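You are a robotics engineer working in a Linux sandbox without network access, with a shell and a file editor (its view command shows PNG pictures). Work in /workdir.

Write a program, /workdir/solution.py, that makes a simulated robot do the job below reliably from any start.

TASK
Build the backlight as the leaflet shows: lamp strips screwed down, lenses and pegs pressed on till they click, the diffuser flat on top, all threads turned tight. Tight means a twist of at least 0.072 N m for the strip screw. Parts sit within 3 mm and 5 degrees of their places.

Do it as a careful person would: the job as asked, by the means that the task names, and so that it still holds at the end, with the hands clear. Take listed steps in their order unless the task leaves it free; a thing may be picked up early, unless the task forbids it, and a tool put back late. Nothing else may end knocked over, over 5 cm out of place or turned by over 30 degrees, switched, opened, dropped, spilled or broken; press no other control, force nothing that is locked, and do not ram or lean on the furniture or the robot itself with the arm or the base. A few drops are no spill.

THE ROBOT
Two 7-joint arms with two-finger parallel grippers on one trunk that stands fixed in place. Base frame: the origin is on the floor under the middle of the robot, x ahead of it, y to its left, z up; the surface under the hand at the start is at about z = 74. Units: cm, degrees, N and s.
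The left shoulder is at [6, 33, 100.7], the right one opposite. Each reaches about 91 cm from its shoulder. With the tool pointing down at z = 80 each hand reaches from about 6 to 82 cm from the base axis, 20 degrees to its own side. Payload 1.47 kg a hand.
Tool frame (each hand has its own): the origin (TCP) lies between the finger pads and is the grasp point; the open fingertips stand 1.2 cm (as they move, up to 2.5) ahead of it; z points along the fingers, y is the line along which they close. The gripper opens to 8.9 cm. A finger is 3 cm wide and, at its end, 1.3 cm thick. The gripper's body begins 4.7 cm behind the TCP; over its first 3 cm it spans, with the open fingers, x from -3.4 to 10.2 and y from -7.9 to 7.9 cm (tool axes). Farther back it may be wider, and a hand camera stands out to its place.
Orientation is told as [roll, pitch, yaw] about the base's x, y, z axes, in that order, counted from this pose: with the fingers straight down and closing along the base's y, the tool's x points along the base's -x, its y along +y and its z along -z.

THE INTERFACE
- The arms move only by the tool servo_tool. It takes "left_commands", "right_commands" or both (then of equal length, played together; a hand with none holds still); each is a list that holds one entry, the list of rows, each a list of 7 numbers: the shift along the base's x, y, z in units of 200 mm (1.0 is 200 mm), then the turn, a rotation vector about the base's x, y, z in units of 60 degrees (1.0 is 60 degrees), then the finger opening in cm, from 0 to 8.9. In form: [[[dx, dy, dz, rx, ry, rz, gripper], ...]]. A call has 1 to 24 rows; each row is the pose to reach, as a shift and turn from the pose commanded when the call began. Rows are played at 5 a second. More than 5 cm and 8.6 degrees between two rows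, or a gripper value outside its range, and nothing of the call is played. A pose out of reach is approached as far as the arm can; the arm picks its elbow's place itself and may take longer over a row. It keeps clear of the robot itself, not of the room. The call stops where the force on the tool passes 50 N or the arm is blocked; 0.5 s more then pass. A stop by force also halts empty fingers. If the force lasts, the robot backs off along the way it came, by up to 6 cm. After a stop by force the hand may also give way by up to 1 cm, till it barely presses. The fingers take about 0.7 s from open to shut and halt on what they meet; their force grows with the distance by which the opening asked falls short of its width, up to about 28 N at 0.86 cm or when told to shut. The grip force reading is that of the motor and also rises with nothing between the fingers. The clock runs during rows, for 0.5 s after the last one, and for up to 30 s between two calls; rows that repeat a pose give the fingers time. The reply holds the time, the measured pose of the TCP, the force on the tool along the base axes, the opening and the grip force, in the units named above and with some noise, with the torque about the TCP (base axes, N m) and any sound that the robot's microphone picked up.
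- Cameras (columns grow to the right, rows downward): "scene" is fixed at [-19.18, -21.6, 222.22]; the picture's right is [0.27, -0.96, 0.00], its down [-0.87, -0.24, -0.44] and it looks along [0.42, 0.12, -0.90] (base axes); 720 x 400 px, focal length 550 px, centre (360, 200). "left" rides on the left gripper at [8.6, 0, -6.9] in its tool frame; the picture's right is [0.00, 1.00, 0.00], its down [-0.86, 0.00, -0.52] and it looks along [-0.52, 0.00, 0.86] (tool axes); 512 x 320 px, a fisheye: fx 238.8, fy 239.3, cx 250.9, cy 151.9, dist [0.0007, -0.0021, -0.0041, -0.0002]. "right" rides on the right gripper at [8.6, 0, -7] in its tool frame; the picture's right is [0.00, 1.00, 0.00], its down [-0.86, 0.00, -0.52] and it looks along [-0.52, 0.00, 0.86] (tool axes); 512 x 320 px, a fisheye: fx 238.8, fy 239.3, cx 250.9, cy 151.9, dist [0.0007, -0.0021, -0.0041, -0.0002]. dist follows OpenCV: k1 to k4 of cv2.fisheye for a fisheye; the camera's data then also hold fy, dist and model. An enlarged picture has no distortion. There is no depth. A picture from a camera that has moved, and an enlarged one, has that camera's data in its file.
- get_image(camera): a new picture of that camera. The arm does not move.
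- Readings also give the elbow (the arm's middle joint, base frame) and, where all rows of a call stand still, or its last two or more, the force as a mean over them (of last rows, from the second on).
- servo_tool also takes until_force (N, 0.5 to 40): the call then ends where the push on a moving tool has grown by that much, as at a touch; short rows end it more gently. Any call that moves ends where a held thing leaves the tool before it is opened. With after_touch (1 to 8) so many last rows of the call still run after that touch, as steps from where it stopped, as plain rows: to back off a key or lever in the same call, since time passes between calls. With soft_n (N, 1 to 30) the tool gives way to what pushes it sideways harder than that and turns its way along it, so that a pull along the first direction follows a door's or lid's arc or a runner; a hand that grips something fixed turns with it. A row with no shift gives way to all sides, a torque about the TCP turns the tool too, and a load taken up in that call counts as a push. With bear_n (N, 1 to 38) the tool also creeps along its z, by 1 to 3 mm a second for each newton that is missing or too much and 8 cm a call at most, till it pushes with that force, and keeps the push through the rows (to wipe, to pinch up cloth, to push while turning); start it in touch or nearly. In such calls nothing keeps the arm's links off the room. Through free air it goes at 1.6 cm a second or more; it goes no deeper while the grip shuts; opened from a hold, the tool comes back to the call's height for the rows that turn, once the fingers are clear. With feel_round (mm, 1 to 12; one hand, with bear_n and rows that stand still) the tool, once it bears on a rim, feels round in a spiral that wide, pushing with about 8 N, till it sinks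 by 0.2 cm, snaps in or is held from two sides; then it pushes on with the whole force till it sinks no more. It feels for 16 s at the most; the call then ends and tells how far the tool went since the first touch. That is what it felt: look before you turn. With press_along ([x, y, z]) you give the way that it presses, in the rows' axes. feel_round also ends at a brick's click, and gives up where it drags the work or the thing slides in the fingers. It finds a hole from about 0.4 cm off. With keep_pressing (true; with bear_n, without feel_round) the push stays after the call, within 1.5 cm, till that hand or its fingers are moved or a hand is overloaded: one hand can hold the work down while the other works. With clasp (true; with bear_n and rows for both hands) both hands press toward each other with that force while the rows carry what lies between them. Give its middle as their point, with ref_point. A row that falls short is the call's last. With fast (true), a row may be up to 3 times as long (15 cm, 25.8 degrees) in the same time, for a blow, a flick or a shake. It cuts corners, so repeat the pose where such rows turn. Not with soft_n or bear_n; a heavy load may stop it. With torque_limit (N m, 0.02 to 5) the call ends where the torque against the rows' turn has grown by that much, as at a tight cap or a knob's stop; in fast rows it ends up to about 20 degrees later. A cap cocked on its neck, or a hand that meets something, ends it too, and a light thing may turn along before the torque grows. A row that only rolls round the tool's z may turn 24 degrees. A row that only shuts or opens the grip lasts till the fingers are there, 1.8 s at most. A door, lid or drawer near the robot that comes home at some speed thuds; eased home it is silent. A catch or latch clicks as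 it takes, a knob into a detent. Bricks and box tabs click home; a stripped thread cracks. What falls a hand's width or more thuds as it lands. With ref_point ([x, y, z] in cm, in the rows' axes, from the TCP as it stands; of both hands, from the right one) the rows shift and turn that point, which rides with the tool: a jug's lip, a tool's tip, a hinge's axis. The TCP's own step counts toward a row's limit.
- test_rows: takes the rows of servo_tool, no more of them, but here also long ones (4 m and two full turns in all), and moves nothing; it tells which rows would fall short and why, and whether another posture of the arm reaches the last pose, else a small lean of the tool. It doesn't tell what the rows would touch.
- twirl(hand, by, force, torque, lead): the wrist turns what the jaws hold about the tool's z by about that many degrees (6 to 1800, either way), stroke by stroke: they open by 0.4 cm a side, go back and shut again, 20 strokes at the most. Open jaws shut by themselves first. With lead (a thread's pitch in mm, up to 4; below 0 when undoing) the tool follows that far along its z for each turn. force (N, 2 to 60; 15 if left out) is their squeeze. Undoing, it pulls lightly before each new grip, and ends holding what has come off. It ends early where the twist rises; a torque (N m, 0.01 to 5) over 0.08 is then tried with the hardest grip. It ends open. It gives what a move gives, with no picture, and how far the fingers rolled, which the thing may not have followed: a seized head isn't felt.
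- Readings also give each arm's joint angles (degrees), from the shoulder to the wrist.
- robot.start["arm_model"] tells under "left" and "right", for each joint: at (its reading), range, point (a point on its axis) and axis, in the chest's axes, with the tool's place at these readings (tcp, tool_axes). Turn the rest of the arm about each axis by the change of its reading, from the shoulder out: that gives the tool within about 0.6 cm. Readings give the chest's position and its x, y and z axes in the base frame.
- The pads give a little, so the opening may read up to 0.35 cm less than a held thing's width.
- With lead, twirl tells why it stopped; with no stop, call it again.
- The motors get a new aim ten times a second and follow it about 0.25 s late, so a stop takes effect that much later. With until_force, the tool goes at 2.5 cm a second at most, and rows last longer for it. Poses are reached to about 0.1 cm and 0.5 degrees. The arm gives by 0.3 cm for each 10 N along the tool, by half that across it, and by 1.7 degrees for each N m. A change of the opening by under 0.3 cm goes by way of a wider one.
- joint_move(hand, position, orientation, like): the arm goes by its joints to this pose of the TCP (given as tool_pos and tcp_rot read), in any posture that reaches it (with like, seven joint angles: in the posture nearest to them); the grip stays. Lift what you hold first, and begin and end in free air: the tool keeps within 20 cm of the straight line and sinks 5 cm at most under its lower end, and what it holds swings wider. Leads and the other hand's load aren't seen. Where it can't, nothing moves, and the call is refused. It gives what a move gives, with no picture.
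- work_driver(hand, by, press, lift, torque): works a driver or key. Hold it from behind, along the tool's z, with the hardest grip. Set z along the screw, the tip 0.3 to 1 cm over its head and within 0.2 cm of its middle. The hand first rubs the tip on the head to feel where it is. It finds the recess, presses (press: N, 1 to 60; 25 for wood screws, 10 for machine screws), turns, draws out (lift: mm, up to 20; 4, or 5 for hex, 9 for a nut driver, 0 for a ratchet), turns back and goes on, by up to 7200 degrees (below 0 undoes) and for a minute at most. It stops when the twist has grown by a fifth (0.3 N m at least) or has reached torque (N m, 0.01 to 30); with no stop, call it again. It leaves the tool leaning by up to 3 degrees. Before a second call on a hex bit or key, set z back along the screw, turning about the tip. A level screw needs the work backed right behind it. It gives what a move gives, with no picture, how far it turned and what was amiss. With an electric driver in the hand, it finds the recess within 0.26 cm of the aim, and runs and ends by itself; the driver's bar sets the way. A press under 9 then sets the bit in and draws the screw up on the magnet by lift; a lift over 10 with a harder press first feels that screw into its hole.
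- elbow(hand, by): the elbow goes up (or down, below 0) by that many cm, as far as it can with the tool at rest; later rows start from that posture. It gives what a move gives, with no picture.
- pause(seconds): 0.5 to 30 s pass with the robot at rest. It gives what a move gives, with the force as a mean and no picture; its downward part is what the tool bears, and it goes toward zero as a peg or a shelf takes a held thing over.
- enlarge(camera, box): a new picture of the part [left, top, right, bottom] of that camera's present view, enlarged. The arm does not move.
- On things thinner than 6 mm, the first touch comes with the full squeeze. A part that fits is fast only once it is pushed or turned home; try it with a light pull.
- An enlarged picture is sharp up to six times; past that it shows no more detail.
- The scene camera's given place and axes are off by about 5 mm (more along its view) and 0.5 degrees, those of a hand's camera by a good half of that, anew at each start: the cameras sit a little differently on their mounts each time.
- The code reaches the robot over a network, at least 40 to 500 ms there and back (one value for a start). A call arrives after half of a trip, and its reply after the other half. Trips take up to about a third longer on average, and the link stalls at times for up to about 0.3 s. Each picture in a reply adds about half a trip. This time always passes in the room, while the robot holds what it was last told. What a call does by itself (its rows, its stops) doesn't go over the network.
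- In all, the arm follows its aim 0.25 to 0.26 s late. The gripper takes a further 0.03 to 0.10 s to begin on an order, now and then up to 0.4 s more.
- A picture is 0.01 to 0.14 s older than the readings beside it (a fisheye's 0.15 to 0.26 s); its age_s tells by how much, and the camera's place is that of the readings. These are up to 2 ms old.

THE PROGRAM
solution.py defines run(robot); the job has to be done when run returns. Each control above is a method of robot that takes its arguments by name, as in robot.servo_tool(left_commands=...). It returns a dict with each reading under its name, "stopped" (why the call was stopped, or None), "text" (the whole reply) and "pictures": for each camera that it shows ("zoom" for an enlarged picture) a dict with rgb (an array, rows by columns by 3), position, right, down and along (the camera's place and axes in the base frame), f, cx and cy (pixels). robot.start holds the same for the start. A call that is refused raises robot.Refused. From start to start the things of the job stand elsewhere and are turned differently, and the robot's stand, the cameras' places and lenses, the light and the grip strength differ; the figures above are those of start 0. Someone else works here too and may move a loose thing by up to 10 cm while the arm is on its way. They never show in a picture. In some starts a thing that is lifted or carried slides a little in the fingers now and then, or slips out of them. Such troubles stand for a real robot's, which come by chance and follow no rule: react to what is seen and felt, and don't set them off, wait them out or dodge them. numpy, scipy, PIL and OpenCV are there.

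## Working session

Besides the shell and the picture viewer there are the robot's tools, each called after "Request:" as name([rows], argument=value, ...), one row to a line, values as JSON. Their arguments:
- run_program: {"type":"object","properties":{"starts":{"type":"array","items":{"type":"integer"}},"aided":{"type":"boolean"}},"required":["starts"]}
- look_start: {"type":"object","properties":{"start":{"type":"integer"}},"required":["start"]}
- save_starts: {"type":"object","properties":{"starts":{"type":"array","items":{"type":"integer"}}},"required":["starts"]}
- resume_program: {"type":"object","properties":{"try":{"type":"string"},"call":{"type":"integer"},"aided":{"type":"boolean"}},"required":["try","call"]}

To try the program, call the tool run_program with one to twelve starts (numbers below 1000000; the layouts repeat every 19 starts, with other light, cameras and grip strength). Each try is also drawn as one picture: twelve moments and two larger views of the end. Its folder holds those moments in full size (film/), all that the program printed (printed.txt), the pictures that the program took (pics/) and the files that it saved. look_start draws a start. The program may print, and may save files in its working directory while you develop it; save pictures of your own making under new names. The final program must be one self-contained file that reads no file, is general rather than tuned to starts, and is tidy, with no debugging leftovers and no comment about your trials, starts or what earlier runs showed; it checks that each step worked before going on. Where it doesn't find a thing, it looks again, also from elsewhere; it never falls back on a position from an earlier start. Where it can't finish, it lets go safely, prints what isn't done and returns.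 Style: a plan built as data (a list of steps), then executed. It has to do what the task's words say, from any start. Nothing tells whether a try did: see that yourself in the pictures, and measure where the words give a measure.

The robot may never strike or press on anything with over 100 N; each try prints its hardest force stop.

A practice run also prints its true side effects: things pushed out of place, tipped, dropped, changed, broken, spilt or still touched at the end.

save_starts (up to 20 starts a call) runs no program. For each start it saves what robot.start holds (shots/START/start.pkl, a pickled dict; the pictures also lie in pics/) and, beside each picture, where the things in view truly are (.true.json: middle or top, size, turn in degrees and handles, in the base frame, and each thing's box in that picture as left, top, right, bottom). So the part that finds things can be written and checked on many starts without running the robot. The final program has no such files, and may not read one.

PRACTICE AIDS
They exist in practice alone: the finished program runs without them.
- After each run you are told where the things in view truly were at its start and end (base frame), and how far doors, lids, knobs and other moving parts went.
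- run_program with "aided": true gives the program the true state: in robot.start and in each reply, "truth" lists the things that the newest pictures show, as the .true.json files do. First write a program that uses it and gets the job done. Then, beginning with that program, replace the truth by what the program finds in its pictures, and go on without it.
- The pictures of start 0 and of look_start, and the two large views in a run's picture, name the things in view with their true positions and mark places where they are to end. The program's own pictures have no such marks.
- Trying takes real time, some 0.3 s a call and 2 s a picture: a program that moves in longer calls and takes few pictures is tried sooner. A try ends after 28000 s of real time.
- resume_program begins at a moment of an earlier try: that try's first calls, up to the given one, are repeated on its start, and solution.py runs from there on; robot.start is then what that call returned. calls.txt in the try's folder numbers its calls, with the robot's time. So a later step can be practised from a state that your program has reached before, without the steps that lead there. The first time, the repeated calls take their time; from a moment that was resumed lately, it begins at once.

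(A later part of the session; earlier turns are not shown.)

```bash
cd /workdir && ls src src/final && wc -l src/final/*.py && cat build.sh && cat src/final/a_vision.py
```

```text
src:
core0.py
e1.py
e2.py
e3.py
e4.py
e5.py
e6.py
e7.py
final
final_028
final_029
final_030
final_032
final_035
sel.py
t1.py
t10.py
t11.py
t12.py
t13.py
t2.py
t3.py
t4.py
t5.py
t6.py
t7.py
t8.py
t9.py

src/final:
a_vision.py
b_things.py
c_arm.py
d_job.py
e_take.py
f_steps.py
g_run.py
z_dev.py
  331 src/final/a_vision.py
  156 src/final/b_things.py
  254 src/final/c_arm.py
  299 src/final/d_job.py
  291 src/final/e_take.py
  542 src/final/f_steps.py
   50 src/final/g_run.py
   71 src/final/z_dev.py
 1994 total
#!/bin/bash
# build.sh dev [extra.py ...] | build.sh final
cd /workdir/src/final
if [ "$1" = final ]; then cat [a-g]_*.py | grep -v '#D$' > /workdir/solution.py
else shift; cat [a-g]_*.py z_dev.py > /workdir/solution.py; for f in "$@"; do cat /workdir/$f >> /workdir/solution.py; done; fi
cd /workdir && python3 -m py_compile solution.py && python3 -m pyflakes solution.py 2>/dev/null | head; wc -l solution.py
"""Builds the television backlight: strips, screws, lenses, pegs and diffuser.

Things are found by fitting their edges to the hand cameras' pictures. The job is a list of steps
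(see make_plan); each step checks its own result and is tried again after a mishap.
Lengths are in cm, angles in degrees and forces in N.
"""
from contextlib import suppress
from dataclasses import dataclass, field
from functools import cache
from heapq import heapify, heappop, heappush
from itertools import product

import cv2
import numpy as np
from scipy.optimize import least_squares, minimize
from scipy.spatial.transform import Rotation

X, Y, Z = np.eye(3)


class Mishap(Exception):
    """A step did not go as it should."""


class Stuck(Mishap):
    """The thing in the fingers holds fast."""


def check(condition, trouble):
    if not condition:
        raise Mishap(trouble)


# ---------------------------------------------------------------- geometry

def unit(v):
    return v / np.linalg.norm(v, axis=-1, keepdims=True)


def wrap(angle, near=0.0):
    """The same angle, within half a turn of `near`."""
    return near + (angle - near + 180) % 360 - 180


def heading(angle):
    angle = np.radians(angle)
    return np.stack([np.cos(angle), np.sin(angle), 0 * angle], axis=-1)


def bearing(v):
    return np.degrees(np.arctan2(v[1], v[0]))


def apart(a, b):
    """Distance as seen from above."""
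    return np.linalg.norm(np.asarray(a)[..., :2] - np.asarray(b)[..., :2], axis=-1)


def turn(vector):
    return Rotation.from_rotvec(vector, degrees=True).as_matrix()


class Frame:
    """A place and three axes (the columns of `axes`)."""

    def __init__(self, at=(0, 0, 0), axes=np.eye(3)):
        self.at, self.axes = np.array(at, float), axes

    def __call__(self, points):
        return self.at + np.asarray(points) @ self.axes.T

    def __matmul__(self, other):
        return Frame(self(other.at), self.axes @ other.axes)

    def local(self, points):
        return (np.asarray(points) - self.at) @ self.axes

    def inverse(self):
        return Frame(self.local([0, 0, 0]), self.axes.T)

    def moved(self, shift=(0, 0, 0), rotation=(0, 0, 0)):
        return Frame(self.at + shift, turn(rotation) @ self.axes)

    @property
    def yaw(self):
        return bearing(self.axes[:, 0])

    @property
    def tilt(self):
        return float(np.degrees(np.arccos(np.clip(self.axes[2, 2], -1, 1))))


# ---------------------------------------------------------------- shapes

class Shape:
    def likeness(self, view, frame):
        return view.match(self, frame)


class Drawing(Shape):
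    """Fixed edges: straight pieces, and level circles given as (x, y, z, radius)."""

    def __init__(self, lines=(), circles=(), pitch=0.5):
        points, tangents = [], []
        for a, b in np.array(lines, float):
            count = int(np.ceil(np.linalg.norm(b - a) / pitch))
            points += list(a + np.outer((np.arange(count) + 0.5) / count, b - a))
            tangents += [unit(b - a)] * count
        for *centre, radius in circles:
            points += [centre + radius * heading(a) for a in range(0, 360, 15)]
            tangents += [heading(a + 90) for a in range(0, 360, 15)]
        self.points, self.tangents = np.array(points), np.array(tangents)

    def edges(self, eye):
        return self.points, self.tangents


class Turned(Shape):
    """A body of revolution about z, given by its profile of (radius, height) from the bottom up."""

    def __init__(self, profile):
        self.r, self.h = np.array(profile, float).T

    def edges(self, eye, count=48):
        """Points and tangents of the rims and outlines that show from `eye`."""
        r, h, dr, dh = self.r, self.h, np.diff(self.r), np.diff(self.h)
        toward, distance = bearing(eye), apart(eye, [0, 0])
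        angles = np.arange(count) * 360 / count
        spokes = heading(toward + angles)
        limit = dh * r[:-1] + dr * (eye[2] - h[:-1])
        facing = np.outer(dh * distance, np.cos(np.radians(angles))) > limit[:, None]
        bends = abs(np.diff(np.degrees(np.arctan2(dh, dr))))
        points, tangents = [], []
        for i in range(1, len(r) - 1):
            smooth = 1 < bends[i - 1] < 40  # such a rim shows only as an outline
            shown = facing[i - 1] ^ facing[i] if smooth else facing[i - 1] | facing[i]
            shown &= np.arange(count) % round(r.max() / r[i]) == 0
            points += list(spokes[shown] * r[i] + Z * h[i])
            tangents += list(np.cross(Z, spokes[shown]))
        for i in np.flatnonzero(abs(limit) < abs(dh * distance)):
            graze = np.degrees(np.arccos(limit[i] / (dh[i] * distance)))
            foreshortened = np.hypot(dr[i], dh[i]) * distance / np.linalg.norm(eye)
            pieces = round(foreshortened * count / (2 * np.pi * r.max()))
            for spoke in heading(toward + graze), heading(toward - graze):
                for share in (np.arange(pieces) + 0.5) / max(pieces, 1):
                    points.append(spoke * (r[i] + share * dr[i]) + Z * (h[i] + share * dh[i]))
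                    tangents.append(unit(spoke * dr[i] + Z * dh[i]))
        points, tangents = np.array(points), np.array(tangents)
        rays = points + unit(eye - points) * np.linspace(0.03, 3, 60)[:, None, None]
        body = np.interp(rays[..., 2], h + np.arange(len(h)) * 1e-6, r, 0, 0)
        clear = (apart(rays, [0, 0]) > body - 0.02).all(axis=0) & (abs(tangents @ unit(eye)) < 0.9)
        return points[clear], tangents[clear]


class Rod(Turned):
    """A body of revolution about x."""

    SPINDLE = Frame(axes=turn(Y * 90))

    def edges(self, eye):
        return tuple(map(self.SPINDLE, super().edges(self.SPINDLE.local(eye))))


class Block:
    """A solid that reaches up to `top`, over these ranges of its frame's x and y."""

    def __init__(self, frame, x, y, top):
        self.top = frame @ Frame([np.mean(x), np.mean(y), top])
        self.half = np.array([np.ptp(x), np.ptp(y)]) / 2

    def is_under(self, point):
        return (abs(self.top.local(point)[:2]) < self.half).all()

    def gap(self, points):
        """How far these points are from it; below zero within it."""
        x, y, z = np.moveaxis(self.top.local(points), -1, 0)
        beyond = np.array([abs(x) - self.half[0], abs(y) - self.half[1], z])
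        return np.linalg.norm(beyond.clip(0), axis=0) + beyond.max(axis=0).clip(None, 0)


def walls(frame, x, y, thickness, top):
    sides = [((end, end + step), y) for end, step in zip(x, (thickness, -thickness))]
    sides += [(x, (end, end + step)) for end, step in zip(y, (thickness, -thickness))]
    return [Block(frame, *side, top) for side in sides]


def chain(corners, z):
    return [((*a, z), (*b, z)) for a, b in zip(corners, corners[1:])]


def rectangle(x, y, z):
    return chain([(x[0], y[0]), (x[1], y[0]), (x[1], y[1]), (x[0], y[1]), (x[0], y[0])], z)


def span(half):
    return -half, half


# ---------------------------------------------------------------- pictures

def sample(image, pixels):
    flat = np.reshape(pixels, (-1, pixels.shape[-2], 2)).astype(np.float32)
    values = cv2.remap(image, flat[..., 0], flat[..., 1], cv2.INTER_LINEAR)
    return values.reshape(*pixels.shape[:-1], -1)


class View:
    """A picture and its camera; `fix` (a shift and a turn) corrects how the camera is mounted."""

    FAINT = 0.03  # an edge with this contrast counts half

    def __init__(self, picture, fix=np.zeros(6)):
        self.picture, self.rgb, self.tensors = picture, picture["rgb"], {}
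        axes = np.c_[picture["right"], picture["down"], picture["along"]]
        self.camera = Frame(picture["position"], axes) @ Frame(fix[:3], turn(fix[3:]))

    def project(self, points):
        p, seen = self.picture, self.camera.local(points)
        if p.get("model") == "fisheye":
            off_axis = apart(seen, [0, 0]) + 1e-9
            angle = np.arctan2(off_axis, seen[..., 2])
            scale = angle * np.polyval([*p["dist"][::-1], 1], angle ** 2) / off_axis
            return seen[..., :2] * scale[..., None] * [p["f"], p["fy"]] + [p["cx"], p["cy"]]
        return seen[..., :2] / np.maximum(seen[..., 2:], 0.1) * p["f"] + [p["cx"], p["cy"]]

    def cast(self, pixels, z):
        """The points at height z that these pixels of an undistorted picture show."""
        p = self.picture
        flat = (np.asarray(pixels, float) - [p["cx"], p["cy"]]) / p["f"]
        rays = np.concatenate([flat, np.ones_like(flat[..., :1])], axis=-1) @ self.camera.axes.T
        return self.camera.at + rays * (z - self.camera.at[2]) / rays[..., 2:]

    def scale(self, point):
        """Pixels per cm at this point."""
        return self.picture["f"] / np.linalg.norm(point - self.camera.at)

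    def shows(self, points, margin=0):
        pixels, size = self.project(points), np.array(self.rgb.shape[1::-1])
        return ((pixels > margin) & (pixels < size - 1 - margin)).all(axis=-1)

    def colour(self, points):
        """The logarithms of red and of blue to green, and of green itself, at these points."""
        red, green, blue = np.log(np.median(sample(self.rgb, self.project(points)), axis=0) + 10)
        return np.array([red - green, blue - green, green])

    def from_above(self, centre, size, grain):
        """The square round `centre` as a camera at the same place would see it, looking down."""
        eye, count = self.camera.at, int(size / grain)
        cx, cy = (count - 1) / 2 + (eye - centre)[:2] * [1, -1] / grain
        flat = View(dict(rgb=None, position=eye, right=X, down=-Y, along=-Z,
                         f=(eye[2] - centre[2]) / grain, cx=cx, cy=cy))
        ground = flat.cast(np.mgrid[:count, :count].T, centre[2])
        blur = max(0.3, 0.4 * grain * self.scale(centre))
        flat.rgb = sample(cv2.GaussianBlur(self.rgb, (0, 0), blur), self.project(ground))
        return flat

    def tensor(self, blur):
        """For each pixel: the edge's doubled direction (two numbers) and its squared contrast."""
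        if blur not in self.tensors:
            shade = cv2.GaussianBlur(np.log(self.rgb.astype(np.float32) + 20), (0, 0), blur)
            gx, gy = (cv2.Sobel(shade, -1, *d) * (0.31 * blur) for d in ((1, 0), (0, 1)))
            parts = gx * gx - gy * gy, 2 * gx * gy, gx * gx + gy * gy
            self.tensors[blur] = np.dstack([part.mean(axis=2) for part in parts]).astype("f")
        return self.tensors[blur]

    def trace(self, points, tangents):
        """Where these edges lie in the picture, and the doubled directions of their normals."""
        pixels = self.project(points)
        dx, dy = unit(self.project(points + 0.01 * tangents) - pixels).T
        return pixels, np.c_[dy * dy - dx * dx, -2 * dx * dy]

    def contrast(self, points, tangents, blur):
        """How strong an edge the picture has along each of these edges."""
        pixels, normals = self.trace(points, tangents)
        found = sample(self.tensor(blur), pixels)
        return np.sqrt(np.abs(found[:, 2] + (found[:, :2] * normals).sum(axis=1)) / 2)

    def match(self, shape, frame):
        """From 0 (chance) to 1: how well the picture's edges run along those of the shape."""
        points, tangents = shape.edges(frame.local(self.camera.at))
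        shown = self.shows(frame(points))
        if shown.mean() < 0.3:
            return 0.0
        pixels, normals = self.trace(frame(points[shown]), tangents[shown] @ frame.axes.T)
        found = sample(self.tensor(1.5), pixels)
        return np.mean((found[:, :2] * normals).sum(axis=1) / (found[:, 2] + self.FAINT ** 2))


def search(view, shape, postures, centre, size, grain, least):
    """Where in the square round `centre` the shape may be: (match, frame), the best first."""
    outlines = [shape.edges(Frame(centre, axes).local(view.camera.at)) for axes in postures]
    reach = int(max(np.linalg.norm(points, axis=1).max() for points, _ in outlines) / grain) + 4
    flat = view.from_above(centre, size + 2 * reach * grain, grain)
    tensor = flat.tensor(1.0)
    directions = tensor[..., :2] / (tensor[..., 2:] + np.float32(View.FAINT ** 2))
    maps = []
    for axes, (points, tangents) in zip(postures, outlines):
        pixels, normals = flat.trace(centre + points @ axes.T, tangents @ axes.T)
        columns, rows = np.rint(pixels - flat.project(centre) + reach).astype(int).T
        stencil = np.zeros((2 * reach + 1, 2 * reach + 1, 2), np.float32)
        np.add.at(stencil, (rows.clip(0, 2 * reach), columns.clip(0, 2 * reach)), normals)
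        maps.append(cv2.matchTemplate(directions, stencil / len(points), cv2.TM_CCORR))
    best, which = np.max(maps, axis=0), np.argmax(maps, axis=0)
    peaks = np.argwhere((best >= cv2.dilate(best, np.ones((7, 7)))) & (best > least))
    found = [(best[row, column],
              Frame(flat.cast([column + reach, row + reach], centre[2]),
                    postures[which[row, column]])) for row, column in peaks]
    return sorted(found, key=lambda item: -item[0])


def refine(views, shape, frame, shifts=(X, Y), turns=(), blurs=(4.0, 2.0, 1.2)):
    """Moves the frame along `shifts` and about `turns` till the shape's edges fit the views."""
    for blur in blurs:
        outlines = [shape.edges(frame.local(view.camera.at)) for view in views]
        step = blur / min(view.scale(frame.at) for view in views)
        lever = np.radians(np.linalg.norm(outlines[0][0], axis=1).max())
        basis = step * np.array([[*s, 0, 0, 0] for s in shifts]
                                + [[0, 0, 0, *(t / lever)] for t in turns])

        def misfit(amounts):
            trial = frame.moved(*np.split(amounts @ basis, 2))
            edges = [view.contrast(trial(points), tangents @ trial.axes.T, blur)
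                     for view, (points, tangents) in zip(views, outlines)]
            return 1e-3 * amounts @ amounts - np.mean([np.log(e + 0.03).mean() for e in edges])

        simplex = np.vstack([np.zeros(len(basis)), 0.7 * np.eye(len(basis))])
        options = dict(initial_simplex=simplex, xatol=0.04, fatol=1.0)
        best = minimize(misfit, simplex[0], method="Nelder-Mead", options=options).x
        frame = frame.moved(*np.split(best @ basis, 2))
    return frame
```

```bash
cd /workdir && cat src/final/b_things.py
```

```text
# ---------------------------------------------------------------- the things of the job

# The pan's frame lies on the middle of its floor; x runs toward the strips' connectors.
PAN_HALF, PAN_WALL = (18.05, 11.3), 1.3
PAN_FLOOR = 0.88  # above the table
PAN_RIM, PAN_GUIDES = 2.32, 3.2  # above the floor
LANES = (4.5, -4.5)
LEDS = (-10.0, -3.6, 3.6, 10.0)
PINS = (-13.2, 12.0)
PEG_HOLES = (-12.5, -4.5, 4.5, 12.5)
PAN_HOLES = [(0, y, 0) for y in LANES] + [(x, 0, 0) for x in PEG_HOLES]
STRIP_WIDTH, STRIP_TOP, LED_TOP = 1.8, 0.2, 0.46
STRIP_SPANS = span(14.5), span(STRIP_WIDTH / 2)
CONNECTOR, CONNECTOR_WIDTH = Frame([13.75, 0, 0.12]), 1.5  # where fingertips take it
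DIFFUSER_HALF, DIFFUSER_THICKNESS = (17.45, 10.7), 0.2


def rim_piece(x, y):
    """The top of the pan's wall at one corner, up to the notches in the sides next to it."""
    outer, inner = PAN_HALF, np.subtract(PAN_HALF, PAN_WALL)
    corners = [(2.5, inner[1]), inner, (inner[0], 2.5), (outer[0], 2.5), outer, (2.5, outer[1])]
    return chain(np.multiply(corners + corners[:1] * (y < 0), [x, y]).tolist(), PAN_RIM)


PAN = Drawing([line for x in (1, -1) for y in (1, -1) for line in rim_piece(x, y)])
HOLE = Drawing(circles=[(0, 0, 0, 0.25)])
MIDDLE_HOLES = Drawing(circles=[(x, 0, 0, 0.25) for x in PEG_HOLES[1:3]])
LED = Drawing(circles=[(0, 0, 0, 0.36)])
# The frames of a strip and of the diffuser lie on the middles of their upper faces.
STRIP = Drawing(rectangle(*STRIP_SPANS, 0), [(x, 0, 0, 0.25) for x in (0, *PINS)]
                + [(x, 0, LED_TOP - STRIP_TOP, 0.36) for x in LEDS])


class Plate(Drawing):
    """It is blank, unlike the pan, which has much the same outline."""

    def likeness(self, view, frame):
        inside = frame(np.mgrid[-15:15:40j, -9:9:40j, :1].reshape(3, -1).T)
        busy = sample(view.tensor(1.5), view.project(inside))[:, 2] > (2 * View.FAINT) ** 2
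        return view.match(self, frame) - 3 * busy.mean()


DIFFUSER = Plate(rectangle(*map(span, DIFFUSER_HALF), 0))


class Screwdriver(Rod):
    """Its frame lies in its handle; x runs toward its tip. The handle's ends are orange."""

    def likeness(self, view, frame):
        ends = [frame(X * end + 0.5 * heading(np.arange(0, 360, 30))) for end in (2.3, -5.9)]
        redness = min(view.colour(end)[0] for end in ends)
        return view.match(self, frame) - 3 * max(0, 0.25 - redness)


DRIVER_WIDTH, DRIVER_TIP = 3.2, Frame(X * 13.7)
DRIVER = Screwdriver([(0, -6.9), (0.9, -6.8), (1.45, -6.2), (1.65, -5.3), (1.6, -1.5), (1.3, 1),
                      (1.35, 3), (1, 3.6), (0.29, 3.6), (0.29, 12.6), (0.08, 13.7), (0, 13.7)])
# Its shaft, the shaft's end and the blades at its tip, as the camera of the hand sees them.
BIT = Drawing([line for side in (Y, -Y) for line in [(0.29 * side, 0.29 * side - 3 * Z)] + 4 * [
    (0.25 * side + [0.15, 0, -1.15], 0.06 * side + [0.28, 0, -1.15]),
    (0.27 * side + 0.03 * X, 0.06 * side + 0.05 * X),
    (0.05 * side + 0.08 * X, 0.01 * side + 0.27 * X)]], pitch=0.15)

# The strips come on a mat with a rim, two rails and a holder; a tray of cables lies beyond it.
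# The mat's frame lies on the table under its middle; x runs away from the robot.
MAT_SPANS, TRAY_SPANS = (span(16), span(11.35)), ((19.8, 45), (-20.2, 11.9))
RAILS = [((x - 0.45, x + 0.45), (4.4, 10.65), 1.6) for x in span(7.07)]
HOLDER = (2.45, 13.8), (-4.5, 2.55), 1.4
HOLDER_HOLES = [(x, y, 1.4) for x in (4, 8, 12.5) for y in (-3, 1)]
CRADLE = Frame([-3.6, -8.25, 1.8])  # where the screwdriver lies
DRIVER_ROOM = [((-10.3, 0.2), (-9.4, -7.6), 2.9), ((-9.5, -0.4), (-10.1, -6.9), 3.6),
               ((-9.6, -2.4), (-10.6, -6.4), 1.3), ((0, 10.4), (-8.9, -8.1), 2.4)]
CABLES = (21.8, 45), (-19.5, 11), 1.0
TABLE_SPANS = (-20.3, 50), (-130, 15.5)
MAT = Drawing(rectangle(span(15.9), span(11.2), 0.6) + rectangle(*HOLDER),
              [(*hole, 0.25) for hole in HOLDER_HOLES])


def mat_surfaces(mat):
    """What parts may lie on, on the mat and near it."""
    return [Block(mat, *block) for block in (HOLDER, *RAILS)] + [
        block for spans in (MAT_SPANS, TRAY_SPANS)
        for block in (Block(mat, *spans, 0.4), *walls(mat, *spans, 0.5, 0.8))]


def mat_clutter(mat, point):
    """The screwdriver, the cables, and the leaflet's slope, as near to the point as it may be."""
    leaflet = mat @ Frame(X * max(19, mat.local(point)[0] + 2.5), turn(Y * -55))
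    blocks = [Block(mat, *block) for block in (*DRIVER_ROOM, CABLES)]
    return [*blocks, Block(leaflet, (0, 40), (-75, -21.5), 0)]


def spun(first, last, step):
    return [turn(Z * angle) for angle in np.arange(first, last, step)]


UPRIGHT, INVERTED = [np.eye(3)], [turn(X * 180)]
LEANING = [axes @ turn(Y * 20) for axes in spun(0, 360, 45)]


class Part(Turned):
    """A sort of small part. Its frame lies on its axis, in the middle of its widest piece."""

    def __init__(self, name, profile, tint, brightness, bite, mark, mark_z, seat_z, rest=90):
        r, h = np.array(profile).T
        body = h[r == r.max()]
        super().__init__(np.c_[r, h - body.mean()])
        self.name, self.radius, self.foot = name, r.max(), body.mean()
        self.half_body, self.foot_width = np.ptp(body) / 2, 2 * r[h < 0.3].max()
        self.tint, self.brightness = tint, brightness  # log of red and of blue to green; green
        self.bite = bite  # how far the fingertips reach past the frame
        self.mark, self.mark_z = mark, mark_z  # what shows where it goes, and how high in the pan
        self.seat_z = seat_z + self.foot  # the height of its frame in the pan when it is home
        self.lying = [axes @ turn(Y * rest) for axes in spun(0, 360, 20)]

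    def depth(self, frame):
        """How far its lowest point lies under its frame."""
        tilt = np.radians(frame.tilt)
        return (self.r * np.sin(tilt) - self.h * np.cos(tilt)).max()

    def block(self, frame):
        """The room that it takes."""
        length = np.ptp(self.h) if not is_standing(frame) else 0
        half = span(max(self.radius, 0.7 * length))
        return Block(Frame(frame.at), half, half, self.depth(frame @ Frame(axes=INVERTED[0])))

    def likeness(self, view, frame):
        """The match of the edges, less what is wrong with the colour."""
        spots = self.radius * np.linspace(0.3, 0.85, 36)[:, None] * heading(np.arange(36) * 50)
        colour, (low, high) = view.colour(frame(spots)), np.log(np.add(self.brightness, 10))
        wrong = apart(colour, self.tint) + max(0, low - colour[2], colour[2] - high)
        return view.match(self, frame) - 3 * max(0, wrong - 0.13)


LENS = Part("lens", [(0, 0), (0.4, 0), (0.88, 0), (0.88, 0.68), (0.745, 0.86), (0, 0.86)],
            tint=(-0.09, 0.0), brightness=(70, 255), bite=0.08,
            mark=LED, mark_z=LED_TOP, seat_z=STRIP_TOP)
PEG = Part("peg", [(0, 0), (0.25, 0), (0.25, 0.6), (0.65, 0.6), (0.65, 1.5), (0.29, 1.5),
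                   (0.07, 2.8), (0, 2.8)],
           tint=(0.11, -0.39), brightness=(50, 255), bite=0.25,
           mark=HOLE, mark_z=0, seat_z=-0.6)
SCREW = Part("screw", [(0, 0), (0.15, 0), (0.2, 0.04), (0.235, 0.12), (0.235, 0.65), (0.44, 0.65),
                       (0.44, 1.0), (0.41, 1.06), (0.35, 1.1), (0.28, 1.1), (0, 1.1)],
             tint=(-0.02, 0.02), brightness=(0, 75), bite=0.22,
             mark=HOLE, mark_z=STRIP_TOP, seat_z=STRIP_TOP - 0.65, rest=69)


def is_upright(frame):
    return frame.tilt < 40


def is_standing(frame):
    """Upright or upside down."""
    return abs(frame.tilt - 90) > 50
```

```bash
cd /workdir && cat src/final/c_arm.py src/final/d_job.py
```

```text
# ---------------------------------------------------------------- an arm

OPEN = 8.9
FINGER_HALF_WIDTH = 1.6
FLIP = np.diag([1.0, -1.0, -1.0])


def tip_length(opening):
    """How far the fingertips stand ahead of the TCP."""
    return 5.5 * np.sqrt(1 - ((opening - 1.8) / 11) ** 2) - 3.0


@cache
def hand_points(width, play):
    """Points on the hand, in the tool's frame, as its fingers shut on a thing of this width."""
    across = np.linspace(*span(FINGER_HALF_WIDTH), 22)
    outline = [(x, up) for x in across for up in (0, 1)]
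    outline += [(x, up) for x in span(FINGER_HALF_WIDTH) for up in np.r_[0.15:1.8:0.15, 2:7:0.5]]
    fingers = [(x, side * y / 2, tip_length(2) - up) for x, up in outline for side in (-1, 1)
               for y in np.linspace(width, width + play + (1.5 if up < 1 else 2.6), 4)]
    body = [(x, y, -4.3) for x in (-3.6, 0, 3.6) for y in np.linspace(-8.8, 8.8, 13)]
    camera = [(11.2, y, z) for y in (-3, 0, 3) for z in (-4.5, -9)]
    wrist = [5 * heading(angle) - Z * z for angle in range(0, 360, 30) for z in (10, 15, 20)]
    return np.array(fingers + body + camera + wrist)


def downward(at, yaw):
    """The tool pointing down, with its camera on the side toward `yaw`."""
    return Frame(at, turn(Z * yaw) @ FLIP)


class Arm:
    """Moves one arm. A pose is x, y, z, roll, pitch and a yaw that counts the wrist's windings."""

    WRIST_RANGE = 155  # either way, with the tool pointing down

    def __init__(self, robot, side):
        self.robot, self.side, self.sign = robot, side, 1 if side == "left" else -1
        self.shoulder = np.array([6.0, 33.0 * self.sign, 100.7])
        self.fix = np.zeros(6)  # the correction of its camera's mounting
        self.grip = OPEN
        self.load = self.held = None  # the shape in the fingers, and its frame in the tool's
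        self.lean = 0  # the tool's lean at which that thing can be set down
        self.clicked = False
        self.read(robot.start)
        self.eye = View(robot.get_image(camera=side)["pictures"][side])
        self.eye.camera = self.tool.inverse() @ self.eye.camera

    def read(self, reply):
        self.reply = reply  #D
        at, angles, self.joints, self.opening, self.force = (
            reply[f"{self.side}_{name}"]
            for name in ("tool_pos", "tcp_rot", "joint angles", "opening", "contact_force"))
        turned = Rotation.from_euler("xyz", angles, degrees=True).as_matrix()
        self.tool = Frame(at, turned @ np.diag([-1.0, 1.0, -1.0]))
        self.pose = self.pose_of(self.tool, self.sign * self.joints[6])
        self.clicked |= "heard: snap" in reply["text"]

    def outward(self, point):
        return bearing(point - self.shoulder)

    def pose_of(self, tool, winding=None):
        """The wrist is wound least with the tool down, but far round with the hand lying flat."""
        roll, pitch, yaw = Rotation.from_matrix(tool.axes @ FLIP).as_euler("xyz", degrees=True)
        if winding is None:
            winding = 170 * self.sign * (abs(roll) > 30)
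        return np.r_[tool.at, roll, pitch, wrap(yaw, self.outward(tool.at) + winding)]

    def margin(self, *points):
        """By how much the worst of these points lies within the reach of the upright tool."""
        distance = apart(points, self.shoulder)
        return min(distance.min() - 23, 71 - distance.max())

    def within(self, point, nearest, farthest):
        """The point, moved into this range of distances from the shoulder."""
        distance = apart(point, self.shoulder)
        return point + heading(self.outward(point)) * (np.clip(distance, nearest, farthest) - distance)

    def can_face(self, tool):
        return abs(wrap(tool.yaw - self.outward(tool.at))) < self.WRIST_RANGE

    def rows(self, poses, grips=None):
        turns = Rotation.from_euler("xyz", np.array(poses)[:, 3:], degrees=True)
        turns = turns * Rotation.from_euler("xyz", self.pose[3:], degrees=True).inv()
        shifts = np.array(poses)[:, :3] - self.pose[:3]
        grips = grips or [self.grip] * len(poses)
        rows = np.c_[shifts / 20, turns.as_rotvec(degrees=True) / 60, grips]
        return {f"{self.side}_commands": [rows.tolist()]}

    def servo(self, poses, grips=None, **options):
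        """Plays one call; tells whether it ended at the force or the torque that was asked."""
        try:
            reply = self.robot.servo_tool(**self.rows(poses, grips), **options)
        except self.robot.Refused as refusal:
            raise Mishap(f"the {self.side} arm's move was refused: {refusal}")
        self.read(reply)
        self.say(options) if options or reply["stopped"] or "heard" in reply["text"] else None  #D
        dropped = "left the tool" in reply["text"]
        self.check_load(dropped)
        if dropped:  # the robot tells late of a loss that is known already
            return self.servo(poses, grips, **options)
        expected = "feel_round" in options and "it sank" in reply["text"]
        check(not reply["stopped"] or "asked" in reply["stopped"] or expected, reply["stopped"])
        return bool(reply["stopped"])

    def follow(self, stops, step=4.5, swing=8.0, rest=1, **options):
        """Goes through these poses; tells whether it ended early, as `options` ask."""
        while True:
            poses = [self.pose]
            for stop in stops:
                change = stop - poses[-1]
                count = max(0.5, np.linalg.norm(change[:3]) / step, abs(change[3:]).sum() / swing)
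                poses += list(np.linspace(poses[-1], stop, int(np.ceil(count)) + 1)[1:])
            poses = poses[1:] + poses[-1:] * rest
            batch, stops = (poses, []) if len(poses) <= 24 else (poses[:20], poses[20:len(poses) - rest])
            if self.servo(batch, **options):
                return True
            miss = batch[-1] - self.pose
            log("   SHORT", self.pose, batch[-1], np.array(self.joints), [l for l in self.reply["text"].split("\n") if "hand" in l]) if np.linalg.norm(miss[:3]) > 2 or abs(wrap(miss[3:])).max() > 20 else None  #D
            check(np.linalg.norm(miss[:3]) < 2 and abs(wrap(miss[3:])).max() < 20,
                  f"the {self.side} arm fell short")
            if not stops:
                return False

    def move(self, *tools, **options):
        return self.follow([self.pose_of(tool) for tool in tools], **options)

    def shift(self, vector, **options):
        return self.follow([self.pose + np.r_[vector, 0, 0, 0]], **options)

    @property
    def overhang(self):
        """How far a held screwdriver stands out beyond the fingertips."""
        return max(0, (self.held @ DRIVER_TIP).at[2] - tip_length(2)) if self.load is DRIVER else 0

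    def route(self, tool, height):
        """Up to `height` at least, across with little lean and wide of the shoulder, and down."""
        height += self.overhang
        end = self.pose_of(tool)
        start, over = self.pose.copy(), end.copy()
        top = max(start[2], end[2], height)
        start[2], over[2] = np.clip([start[2] + 6, end[2] + 6], height, top)
        first, last = (np.r_[self.within(p[:3], 25, 70), p[3], np.clip(p[4], -20, 1), p[5]]
                       for p in (start, over))
        nearest = min(32, apart([first, last], self.shoulder).mean())
        middle = (first + last) / 2
        middle[:3] = self.within(np.r_[middle[:2], top], nearest, 70)
        stops = [start, first, middle, last, over, end]
        return [a for a, b in zip(stops, stops[1:]) if (a != b).any()] + [end]

    def raise_elbow(self):
        """The elbow drifts down as the hand goes to and fro, and the wrist loses range by that."""
        if abs(self.joints[4]) > 35 and self.tool.tilt > 155:
            was = self.joints  #D
            with suppress(self.robot.Refused):
                self.read(self.robot.elbow(hand=self.side, by=30))
            log("   elbow", self.side, np.array(was), np.array(self.joints))  #D

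    def travel(self, tool, height, grip=None):
        self.grip = self.grip if grip is None else grip
        self.raise_elbow()
        self.follow(self.route(tool, height), step=3 if self.load else 4.5, rest=2)
        self.raise_elbow()

    def reaches(self, *tools):
        """Asks the robot whether the arm can go to the first pose and on through the others."""
        stops = [self.pose, *self.route(tools[0], 0), *map(self.pose_of, tools[1:])]
        poses = [pose for a, b in zip(stops, stops[1:]) for pose in np.linspace(a, b, 4)[1:]]
        reply = self.robot.test_rows(**self.rows(poses))
        log("   REFUSED", self.side, self.pose, self.reply[self.side + "_joint angles"], stops[-1], reply["text"][:400].replace("\n", "|")) if "would fall short" in reply["text"] else None  #D
        return "would fall short" not in reply["text"]

    def settle(self, tool, within=0.05):
        """Creeps onto the pose, since the joints stick a little."""
        for _ in range(6):
            miss = self.pose_of(tool) - self.pose
            if np.linalg.norm(miss * [1, 1, 1, 0.05, 0.05, 0.1]) < within:
                break
            self.follow([self.pose + 0.6 * miss], rest=0)
        log("   settled", _, self.pose_of(tool) - self.pose)  #D
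        check(np.linalg.norm(tool.at - self.tool.at) < 0.25, f"the {self.side} arm is held up")

    def point(self, tip, target):
        """Creeps till `tip`, which is given in the tool's frame, is at the target."""
        for _ in range(10):
            miss = target - self.tool(tip)
            if np.linalg.norm(miss) < 0.07:
                break
            self.shift(0.6 * miss, rest=0)
        log("   pointed", _, target - self.tool(tip))  #D

    def set_grip(self, opening):
        self.grip = opening
        self.servo([self.pose] * 3)

    def grasp(self, shape, frame, *widths):
        """Shuts on the thing at `frame`, which the fingers then centre; it may have these widths."""
        self.held = self.tool.inverse() @ frame
        self.held.at[1] *= abs(self.held.at[1]) > 0.3
        self.set_grip(max(0, min(widths) - 1.2))
        log("   grasp", self.opening, np.array(widths), self.held.at)  #D
        slack = 0.4 if shape in (STRIP, DRIVER) else min(0.2, min(widths) / 2)
        if not min(widths) - slack < self.opening < max(widths) + slack:
            self.release(max(widths) + 1.0)
            raise Mishap("the fingers did not shut on the thing as they should")
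        self.load = shape

    def lift(self):
        if self.shift(Z * 3, step=1.0, until_force=4.5):
            self.release(self.opening + 1.0)
            raise Stuck("it does not come loose")

    def revolve(self, point, angle, step, **options):
        """Turns the tool about the plumb line through the point; tells whether it ended early."""
        pivot, angles = Frame(point), np.linspace(0, angle, int(np.ceil(abs(angle) / step)) + 1)
        return self.move(*[pivot.moved(rotation=Z * angle) @ pivot.inverse() @ self.tool
                           for angle in angles[1:]], **options)

    def check_load(self, dropped=False):
        if self.load and (dropped or self.opening < self.grip + 0.1):
            self.load = None
            raise Mishap(f"the {self.side} hand lost what it held")

    def release(self, opening):
        self.load = None
        self.set_grip(opening)

    def zoom(self, point, size):
        """An enlarged picture of about `size` cm round the point."""
        point = self.tool.local(point)
        middle, half = self.eye.project(point), max(16, size * self.eye.scale(point) / 2)
        limits = np.tile(self.eye.rgb.shape[1::-1], 2)
        box = np.rint(np.r_[middle - half, middle + half].clip(0, limits)).astype(int)
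        check((box[2:] - box[:2]).min() > 10, "the place to look at is out of sight")
        reply = self.robot.enlarge(camera=self.side, box=box.tolist())
        return View(reply["pictures"]["zoom"], self.fix)

    def peer(self, point, distance):
        """Brings the camera straight over the point, with the wrist at a comfortable place."""
        def effort(yaw):
            wrist = point - 11 * heading(yaw)
            return (max(0, abs(apart(wrist, self.shoulder) - 47) - 9) + max(0, 30 - wrist[0])
                    + abs(yaw - self.pose[5]) / 60)

        yaw = min(self.outward(point) + np.arange(-120, 121, 15), key=effort)
        axes = turn(Z * yaw) @ turn(Y * -19) @ FLIP
        tool = Frame(point + Z * distance - axes @ self.eye.camera.at, axes)
        self.travel(tool, 0, None if self.load else OPEN)

    def park(self):
        spot = self.shoulder + [24, 22 * self.sign, 0]
        self.travel(downward(spot, self.outward(spot)), 0)


# ---------------------------------------------------------------- the workplace

SURE = 0.68  # a likeness above this is seldom a mistake


@dataclass
class Sighting:
    shape: object
    frame: Frame
    likeness: float
    blocked: list = field(default_factory=list)  # where the fingertips were kept from going
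    refused: set = field(default_factory=set)  # the postures in which an arm does not reach it


def sight(view, shape, frame, size, least, postures=UPRIGHT):
    """The shape's frame in the square round where it is expected, or None."""
    grain = 1.6 / view.scale(frame.at)
    found = search(view, shape, [axes @ frame.axes for axes in postures], frame.at, size, grain, 0.2)
    fits = [refine([view], shape, guess, turns=[Z] * (len(postures) > 1), blurs=(2.0, 1.2))
            for _, guess in found[:3]]
    best = max(fits, key=lambda fit: view.match(shape, fit), default=None)
    note("sight", [view], shape, best, frame) if size != 2.4 else None  #D
    return best if best and view.match(shape, best) > least else None


def with_slope(views, shape, frame):
    """The frame of a long thing, with its height and slope refined if that fits clearly better."""
    fits = [frame] + [refine(views, shape, frame, (X, Y, Z), [frame.axes[:, 1], Z], blurs)
                      for blurs in ((2.0, 1.2), (4.0, 2.0, 1.2))]
    return max(fits, key=lambda fit: views[-1].match(shape, fit) + 0.05 * (fit is frame))


def fit_part(views, part, frame):
    """Refines a part's frame, either way round; leaning or upside down only if that fits better."""
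    first, last = (unit(view.camera.at - frame.at) for view in (views[0], views[-1]))
    shifts = (X, Y, Z) if first @ last < 0.92 else (X, Y)
    fits = []
    for guess in frame, frame @ Frame(axes=INVERTED[0]):
        if is_standing(guess):
            plumb = Frame(guess.at, (UPRIGHT if is_upright(guess) else INVERTED)[0])
            fits.append(refine(views, part, plumb, shifts))
        if is_upright(guess):
            fits.append(refine(views, part, guess, shifts, (X, Y), (6.0, 3.0, 1.5)))
        if not is_standing(guess):
            turns = [Z, unit(np.cross(Z, guess.axes[:, 2]))]
            fits += [refine(views, part, guess, shifts, turns[:n + 1]) for n in range(len(views))]
    log("      fits", [(round(fit.tilt), round(np.mean([view.match(part, fit) for view in views]), 2).item()) for fit in fits]) if len(views) > 1 else None  #D
    return max(fits, key=lambda fit: np.mean([view.match(part, fit) for view in views]) - doubt(fit))


def doubt(frame):
    """By how much a part must fit better in this posture than upright."""
    return np.interp(frame.tilt, [0, 1, 7, 40, 140, 180], [0, 1, 0.08, 0.05, 0.05, 0.11])


def identify(view, part, ground):
    """The frame of such a part near this point of the ground, however it lies, or None."""
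    fits = []
    for postures in UPRIGHT, LEANING, part.lying:
        middle = ground + Z * part.depth(Frame(axes=postures[0]))
        fits += [fit_part([view], part, guess)
                 for _, guess in search(view, part, postures, middle, 3, 0.035, 0.3)[:1]]
    best = max(fits, key=lambda fit: part.likeness(view, fit) - doubt(fit), default=None)
    note("identify", [view], part, best)  #D
    return best if best and part.likeness(view, best) > 0.55 else None


def crossing(views, points):
    """Where the lines of sight through these points meet; if nearly parallel, at the first point."""
    across = [np.eye(3) - np.outer(ray, ray)
              for ray in (unit(point - view.camera.at) for view, point in zip(views, points))]
    across[0] += 0.015 * np.eye(3)
    return np.linalg.solve(sum(across), sum(a @ point for a, point in zip(across, points)))


class Bench:
    """Knows where things are, and finds them."""

    def __init__(self, robot):
        self.robot = robot
        self.left, self.right = self.arms = Arm(robot, "left"), Arm(robot, "right")
        self.active = None
        self.table = 74.0
        self.pan = self.mat = self.cradle = None
        self.fumbles = []  # where the fingers failed to grip a long thing
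        self.trouble = None  # where the last mishap happened
        self.wanted = {STRIP: len(LANES), SCREW: len(LANES), LENS: len(LANES) * len(LEDS),
                       PEG: len(PEG_HOLES)}
        self.fitted = []  # shapes, with their places in the pan
        self.sightings, self.mistaken, self.surveys = [], [], 0

    @property
    def clear_height(self):
        """The height of the TCP at which the fingers and their load pass over everything."""
        return self.table + 8.0

    def use(self, arm):
        """Sends the other arm aside, if that one was at work; with a load it stays over the table."""
        other = self.other(arm)
        if self.active is not arm and other.load:
            aside = np.r_[self.pan(X * -31 * other.sign)[:2], self.clear_height + other.overhang]
            other.travel(Frame(aside, other.tool.axes), self.clear_height)
        elif self.active is not arm:
            other.park()
        self.active = arm
        return arm

    def arm_for(self, *points):
        """The arm that reaches these points best; the one at work, if it does so easily."""
        return max(self.arms, key=lambda arm: min(arm.margin(*points), 5) + (arm is self.active))

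    def look_down(self, point, distance):
        """Brings the camera of an empty hand straight over the point; gives that arm."""
        arm = self.arm_for(point)
        arm = self.use(self.other(arm) if arm.load else arm)
        arm.peer(point, distance)
        return arm

    def other(self, arm):
        return self.left if arm is self.right else self.right

    def locate(self, shape, postures, first, height):
        """The frame of a large thing that lies at about this height over the table.

        After a mishap it is looked for in the pan and where that was; then from over `first`, and
        then all over the table.
        """
        lookouts = sorted(([x, y] for x in (36, 52) for y in range(-60, 61, 20)),
                          key=lambda spot: apart(spot, first))
        loose = shape not in (PAN, MAT)
        dropped = loose and self.trouble is not None
        for spot in ([self.pan.at, self.trouble] if dropped else []) + [first, *lookouts]:
            spot = np.r_[spot[:2], self.table]
            view = self.look_down(spot, 37).zoom(spot, 48)
            hits = [frame for _, frame in search(view, shape, postures, spot + Z * height, 30, 0.2, 0.25)
                    if not self.is_fitted(shape, frame.at)]
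            fits = [refine([view], shape, frame, turns=[Z], blurs=(2.0, 1.2))
                    for frame in sorted(hits[:150], key=lambda hit: -shape.likeness(view, hit))[:6]]
            best = max(fits, key=lambda fit: shape.likeness(view, fit), default=None)
            if best and loose:
                best = with_slope([view], shape, best)
            note("locate", [view], shape, best)  #D
            if best and shape.likeness(view, best) > 0.55:
                return best
        raise Mishap("it was not found")

    def marks(self):
        """The round things that show in the pan: fitted parts, and the holes that are still open."""
        parts = [(*(place + Z * shape.half_body), shape.radius)
                 for shape, place in self.fitted if shape is not STRIP]
        holes = [(*hole, 0.25) for hole in PAN_HOLES if all(apart(hole, part) > 1 for part in parts)]
        marks = Drawing(circles=parts + holes)
        marks.name = "PAN_MARKS"  #D
        return marks

    def find_pan(self):
        """Finds the pan's rim in a wide view, then the marks on its floor in a close one."""
        pan = self.locate(PAN, spun(-135, -44, 2), self.pan.at if self.pan else (42, -14), PAN_FLOOR)
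        view = self.active.zoom(pan.at, 28)
        self.pan = sight(view, self.marks(), pan, 4, 0.4, spun(-1, 1.1, 0.5)) or pan
        return view

    def find_mat(self):
        """Without it, what is in the fingers' way there has to be found by touch."""
        with suppress(Mishap):
            self.mat = self.locate(MAT, spun(-20, 21, 2), self.pan([-32, 2, 0]), 0)

    def feel_floor(self):
        """Takes the heights from a touch on the pan's floor."""
        arm = self.use(self.arm_for(self.pan.at))
        arm.travel(downward(self.pan.at + Z * 4.5, arm.outward(self.pan.at)), self.clear_height, 0)
        check(arm.shift(Z * -4, step=0.2, until_force=3), "the pan's floor was not felt")
        floor = arm.tool.at[2] - tip_length(arm.opening)
        log("floor", floor)  #D
        arm.shift(Z * 5)
        self.table, self.pan.at[2] = floor - PAN_FLOOR, floor

    def calibrate(self, arm):
        """Corrects the mounting of the arm's camera by the pan's holes, seen from several sides."""
        self.use(arm)
        seen = []
        for along, height, side in (-4, 18, 0), (-1, 9, 0), (-6, 9, 100), (-11, 9, 0), (-6, 9, -100):
            middle = self.pan([along, 0, 0])
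            arm.travel(downward(middle + Z * height, arm.outward(middle) + side), 0, OPEN)
            view = arm.zoom(middle, 17)
            for hole in PAN_HOLES:
                if view.shows(self.pan(hole), margin=30):
                    found = sight(view, HOLE, Frame(self.pan(hole)), 2.4, 0.6)
                    seen += [(view, hole, view.project(found.at))] if found else []
        check(len(seen) >= 12, f"the {arm.side} camera saw too few of the pan's holes")

        def pan_of(x):
            return self.pan.moved([x[6], x[7], 0], Z * x[8])

        def misfits(x):
            errors = [(View(view.picture, x[:6]).project(pan_of(x)(hole)) - pixel)
                      / view.scale(self.pan(hole)) / 0.02 for view, hole, pixel in seen]
            return np.r_[np.ravel(errors), x[:6] / 0.4]

        fit = least_squares(misfits, least_squares(misfits, np.zeros(9)).x, loss="cauchy")
        log("calibrated", arm.side, len(seen), fit.x, np.sort(abs(fit.fun))[[len(fit.fun) // 2, -5, -1]] * 0.02)  #D
        check(np.median(abs(fit.fun)) < 2, f"the {arm.side} camera's pictures disagree")
        arm.fix, self.pan = fit.x[:6], pan_of(fit.x)

    def surfaces(self):
        spans = [span(half) for half in PAN_HALF]
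        pan = [Block(self.pan, *spans, 0), *walls(self.pan, *spans, PAN_WALL, PAN_RIM)]
        return pan + (mat_surfaces(self.mat) if self.mat else [])

    def ground(self, point):
        """How high a thing stands there."""
        tops = [block.top.at[2] for block in self.surfaces() if block.is_under(point)]
        return max(tops, default=self.table)

    def obstacles(self, point, foot):
        """What stands round the thing at this point and rises above its foot."""
        blocks = self.surfaces() + walls(self.pan, *map(span, PAN_HALF), 0.5, PAN_GUIDES)
        blocks += [s.shape.block(s.frame) for s in self.sightings
                   if s.likeness > SURE and apart(s.frame.at, point) > 0.8]
        for shape, place in self.fitted:
            frame = self.pan @ Frame(place)
            blocks.append(Block(frame, *STRIP_SPANS, 0) if shape is STRIP else shape.block(frame))
        blocks += mat_clutter(self.mat, point) if self.mat else []
        return [block for block in blocks if block.top.at[2] > foot + 0.15
                and block.gap(point) < 4 + 6 * (block.top.at[2] - foot)]

    def is_fitted(self, shape, point):
        return any(other is shape and apart(point, self.pan(place)) < (3 if shape is STRIP else 0.8)
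                   for other, place in self.fitted)

    def is_known(self, shape, point):
        return self.is_fitted(shape, point) or any(
            s.shape is shape and apart(s.frame.at, point) < 1.3 for s in self.sightings + self.mistaken)

    def distrust(self, point):
        """Bolts beside the table and the holder's holes look like screws."""
        if not self.mat:
            return 0
        on_table = Block(self.mat, *TABLE_SPANS, 0).is_under(point)
        return 0.2 * (apart(self.mat(HOLDER_HOLES), point).min() < 0.6) if on_table else 1

    def scan(self, spot, any_posture=True):
        """Looks for loose parts round a spot of the table, in four enlarged pictures."""
        spot = np.r_[spot[:2], self.table]
        arm = self.look_down(spot, 32)
        for tile in [spot + [x, y, 0] for x in (-6.7, 6.7) for y in (-6.7, 6.7)]:
            view = arm.zoom(tile, 18)
            for part in filter(self.wanted.get, (SCREW, LENS, PEG)):
                middle = tile + Z * (0.3 + part.foot)
                postures = UPRIGHT + (INVERTED + part.lying) * any_posture
                hits = search(view, part, postures, middle, 15, part.radius / 11, 0.45)
                for _, frame in sorted(hits, key=lambda hit: -part.likeness(view, hit[1]))[:8]:
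                    if not self.is_known(part, frame.at) and part.likeness(view, frame) > 0.3:
                        self.note_sighting(view, part, frame)

    def note_sighting(self, view, part, frame):
        middle = view.cast(view.project(frame.at), self.ground(frame.at) + part.depth(frame))
        turns = [] if is_standing(frame) else [Z]
        frame = refine([view], part, Frame(middle, frame.axes), turns=turns, blurs=[1.5])
        likeness = part.likeness(view, frame) - doubt(frame) - self.distrust(frame.at)
        note("scan", [view], part, frame) if likeness > 0.5 else None  #D
        if likeness > 0.5:
            self.sightings.append(Sighting(part, frame, likeness))

    def survey(self):
        """Scans the table till all parts are seen; the next time from other places, and harder."""
        shift = [(0, 0), (-4, 8), (3, -8)][self.surveys % 3]
        self.surveys += 1
        self.sightings, self.mistaken = [], []
        for x, beside in (33, 16), (33, 40), (59, 40), (59, 16), (59, -8), (33, -8), (33, -32), (59, -32):
            self.scan(np.add([x, self.pan.at[1] + beside], shift), self.surveys > 1)
            sure = [s.shape for s in self.sightings if s.likeness > SURE]
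            if all(sure.count(part) >= self.wanted[part] for part in (SCREW, LENS, PEG)):
                break
        report(self)  #D

    def next_sighting(self, shape):
        """Of the likeliest sightings: one in the pan, where it is in the way, or the leftmost."""
        def likeliest():
            ranked = sorted((s for s in self.sightings if s.shape is shape), key=lambda s: -s.likeness)
            return [s for s in ranked[:self.wanted[shape]] if s.likeness > ranked[0].likeness - 0.3]

        if not likeliest():
            self.survey()
        check(likeliest(), "no loose one was found")
        return max(likeliest(), key=lambda s: (self.in_pan(s.frame.at), s.frame.at[1]))

    def in_pan(self, point):
        return bool((abs(self.pan.local(point)[:2]) < PAN_HALF).all())

    def forget(self, sighting):
        self.sightings = [s for s in self.sightings if s.shape is not sighting.shape
                          or apart(s.frame.at, sighting.frame.at) > 1.3]

    def give_up(self, sighting):
        """It is not looked for there again, till the next survey."""
        self.forget(sighting)
        self.mistaken.append(sighting)
```

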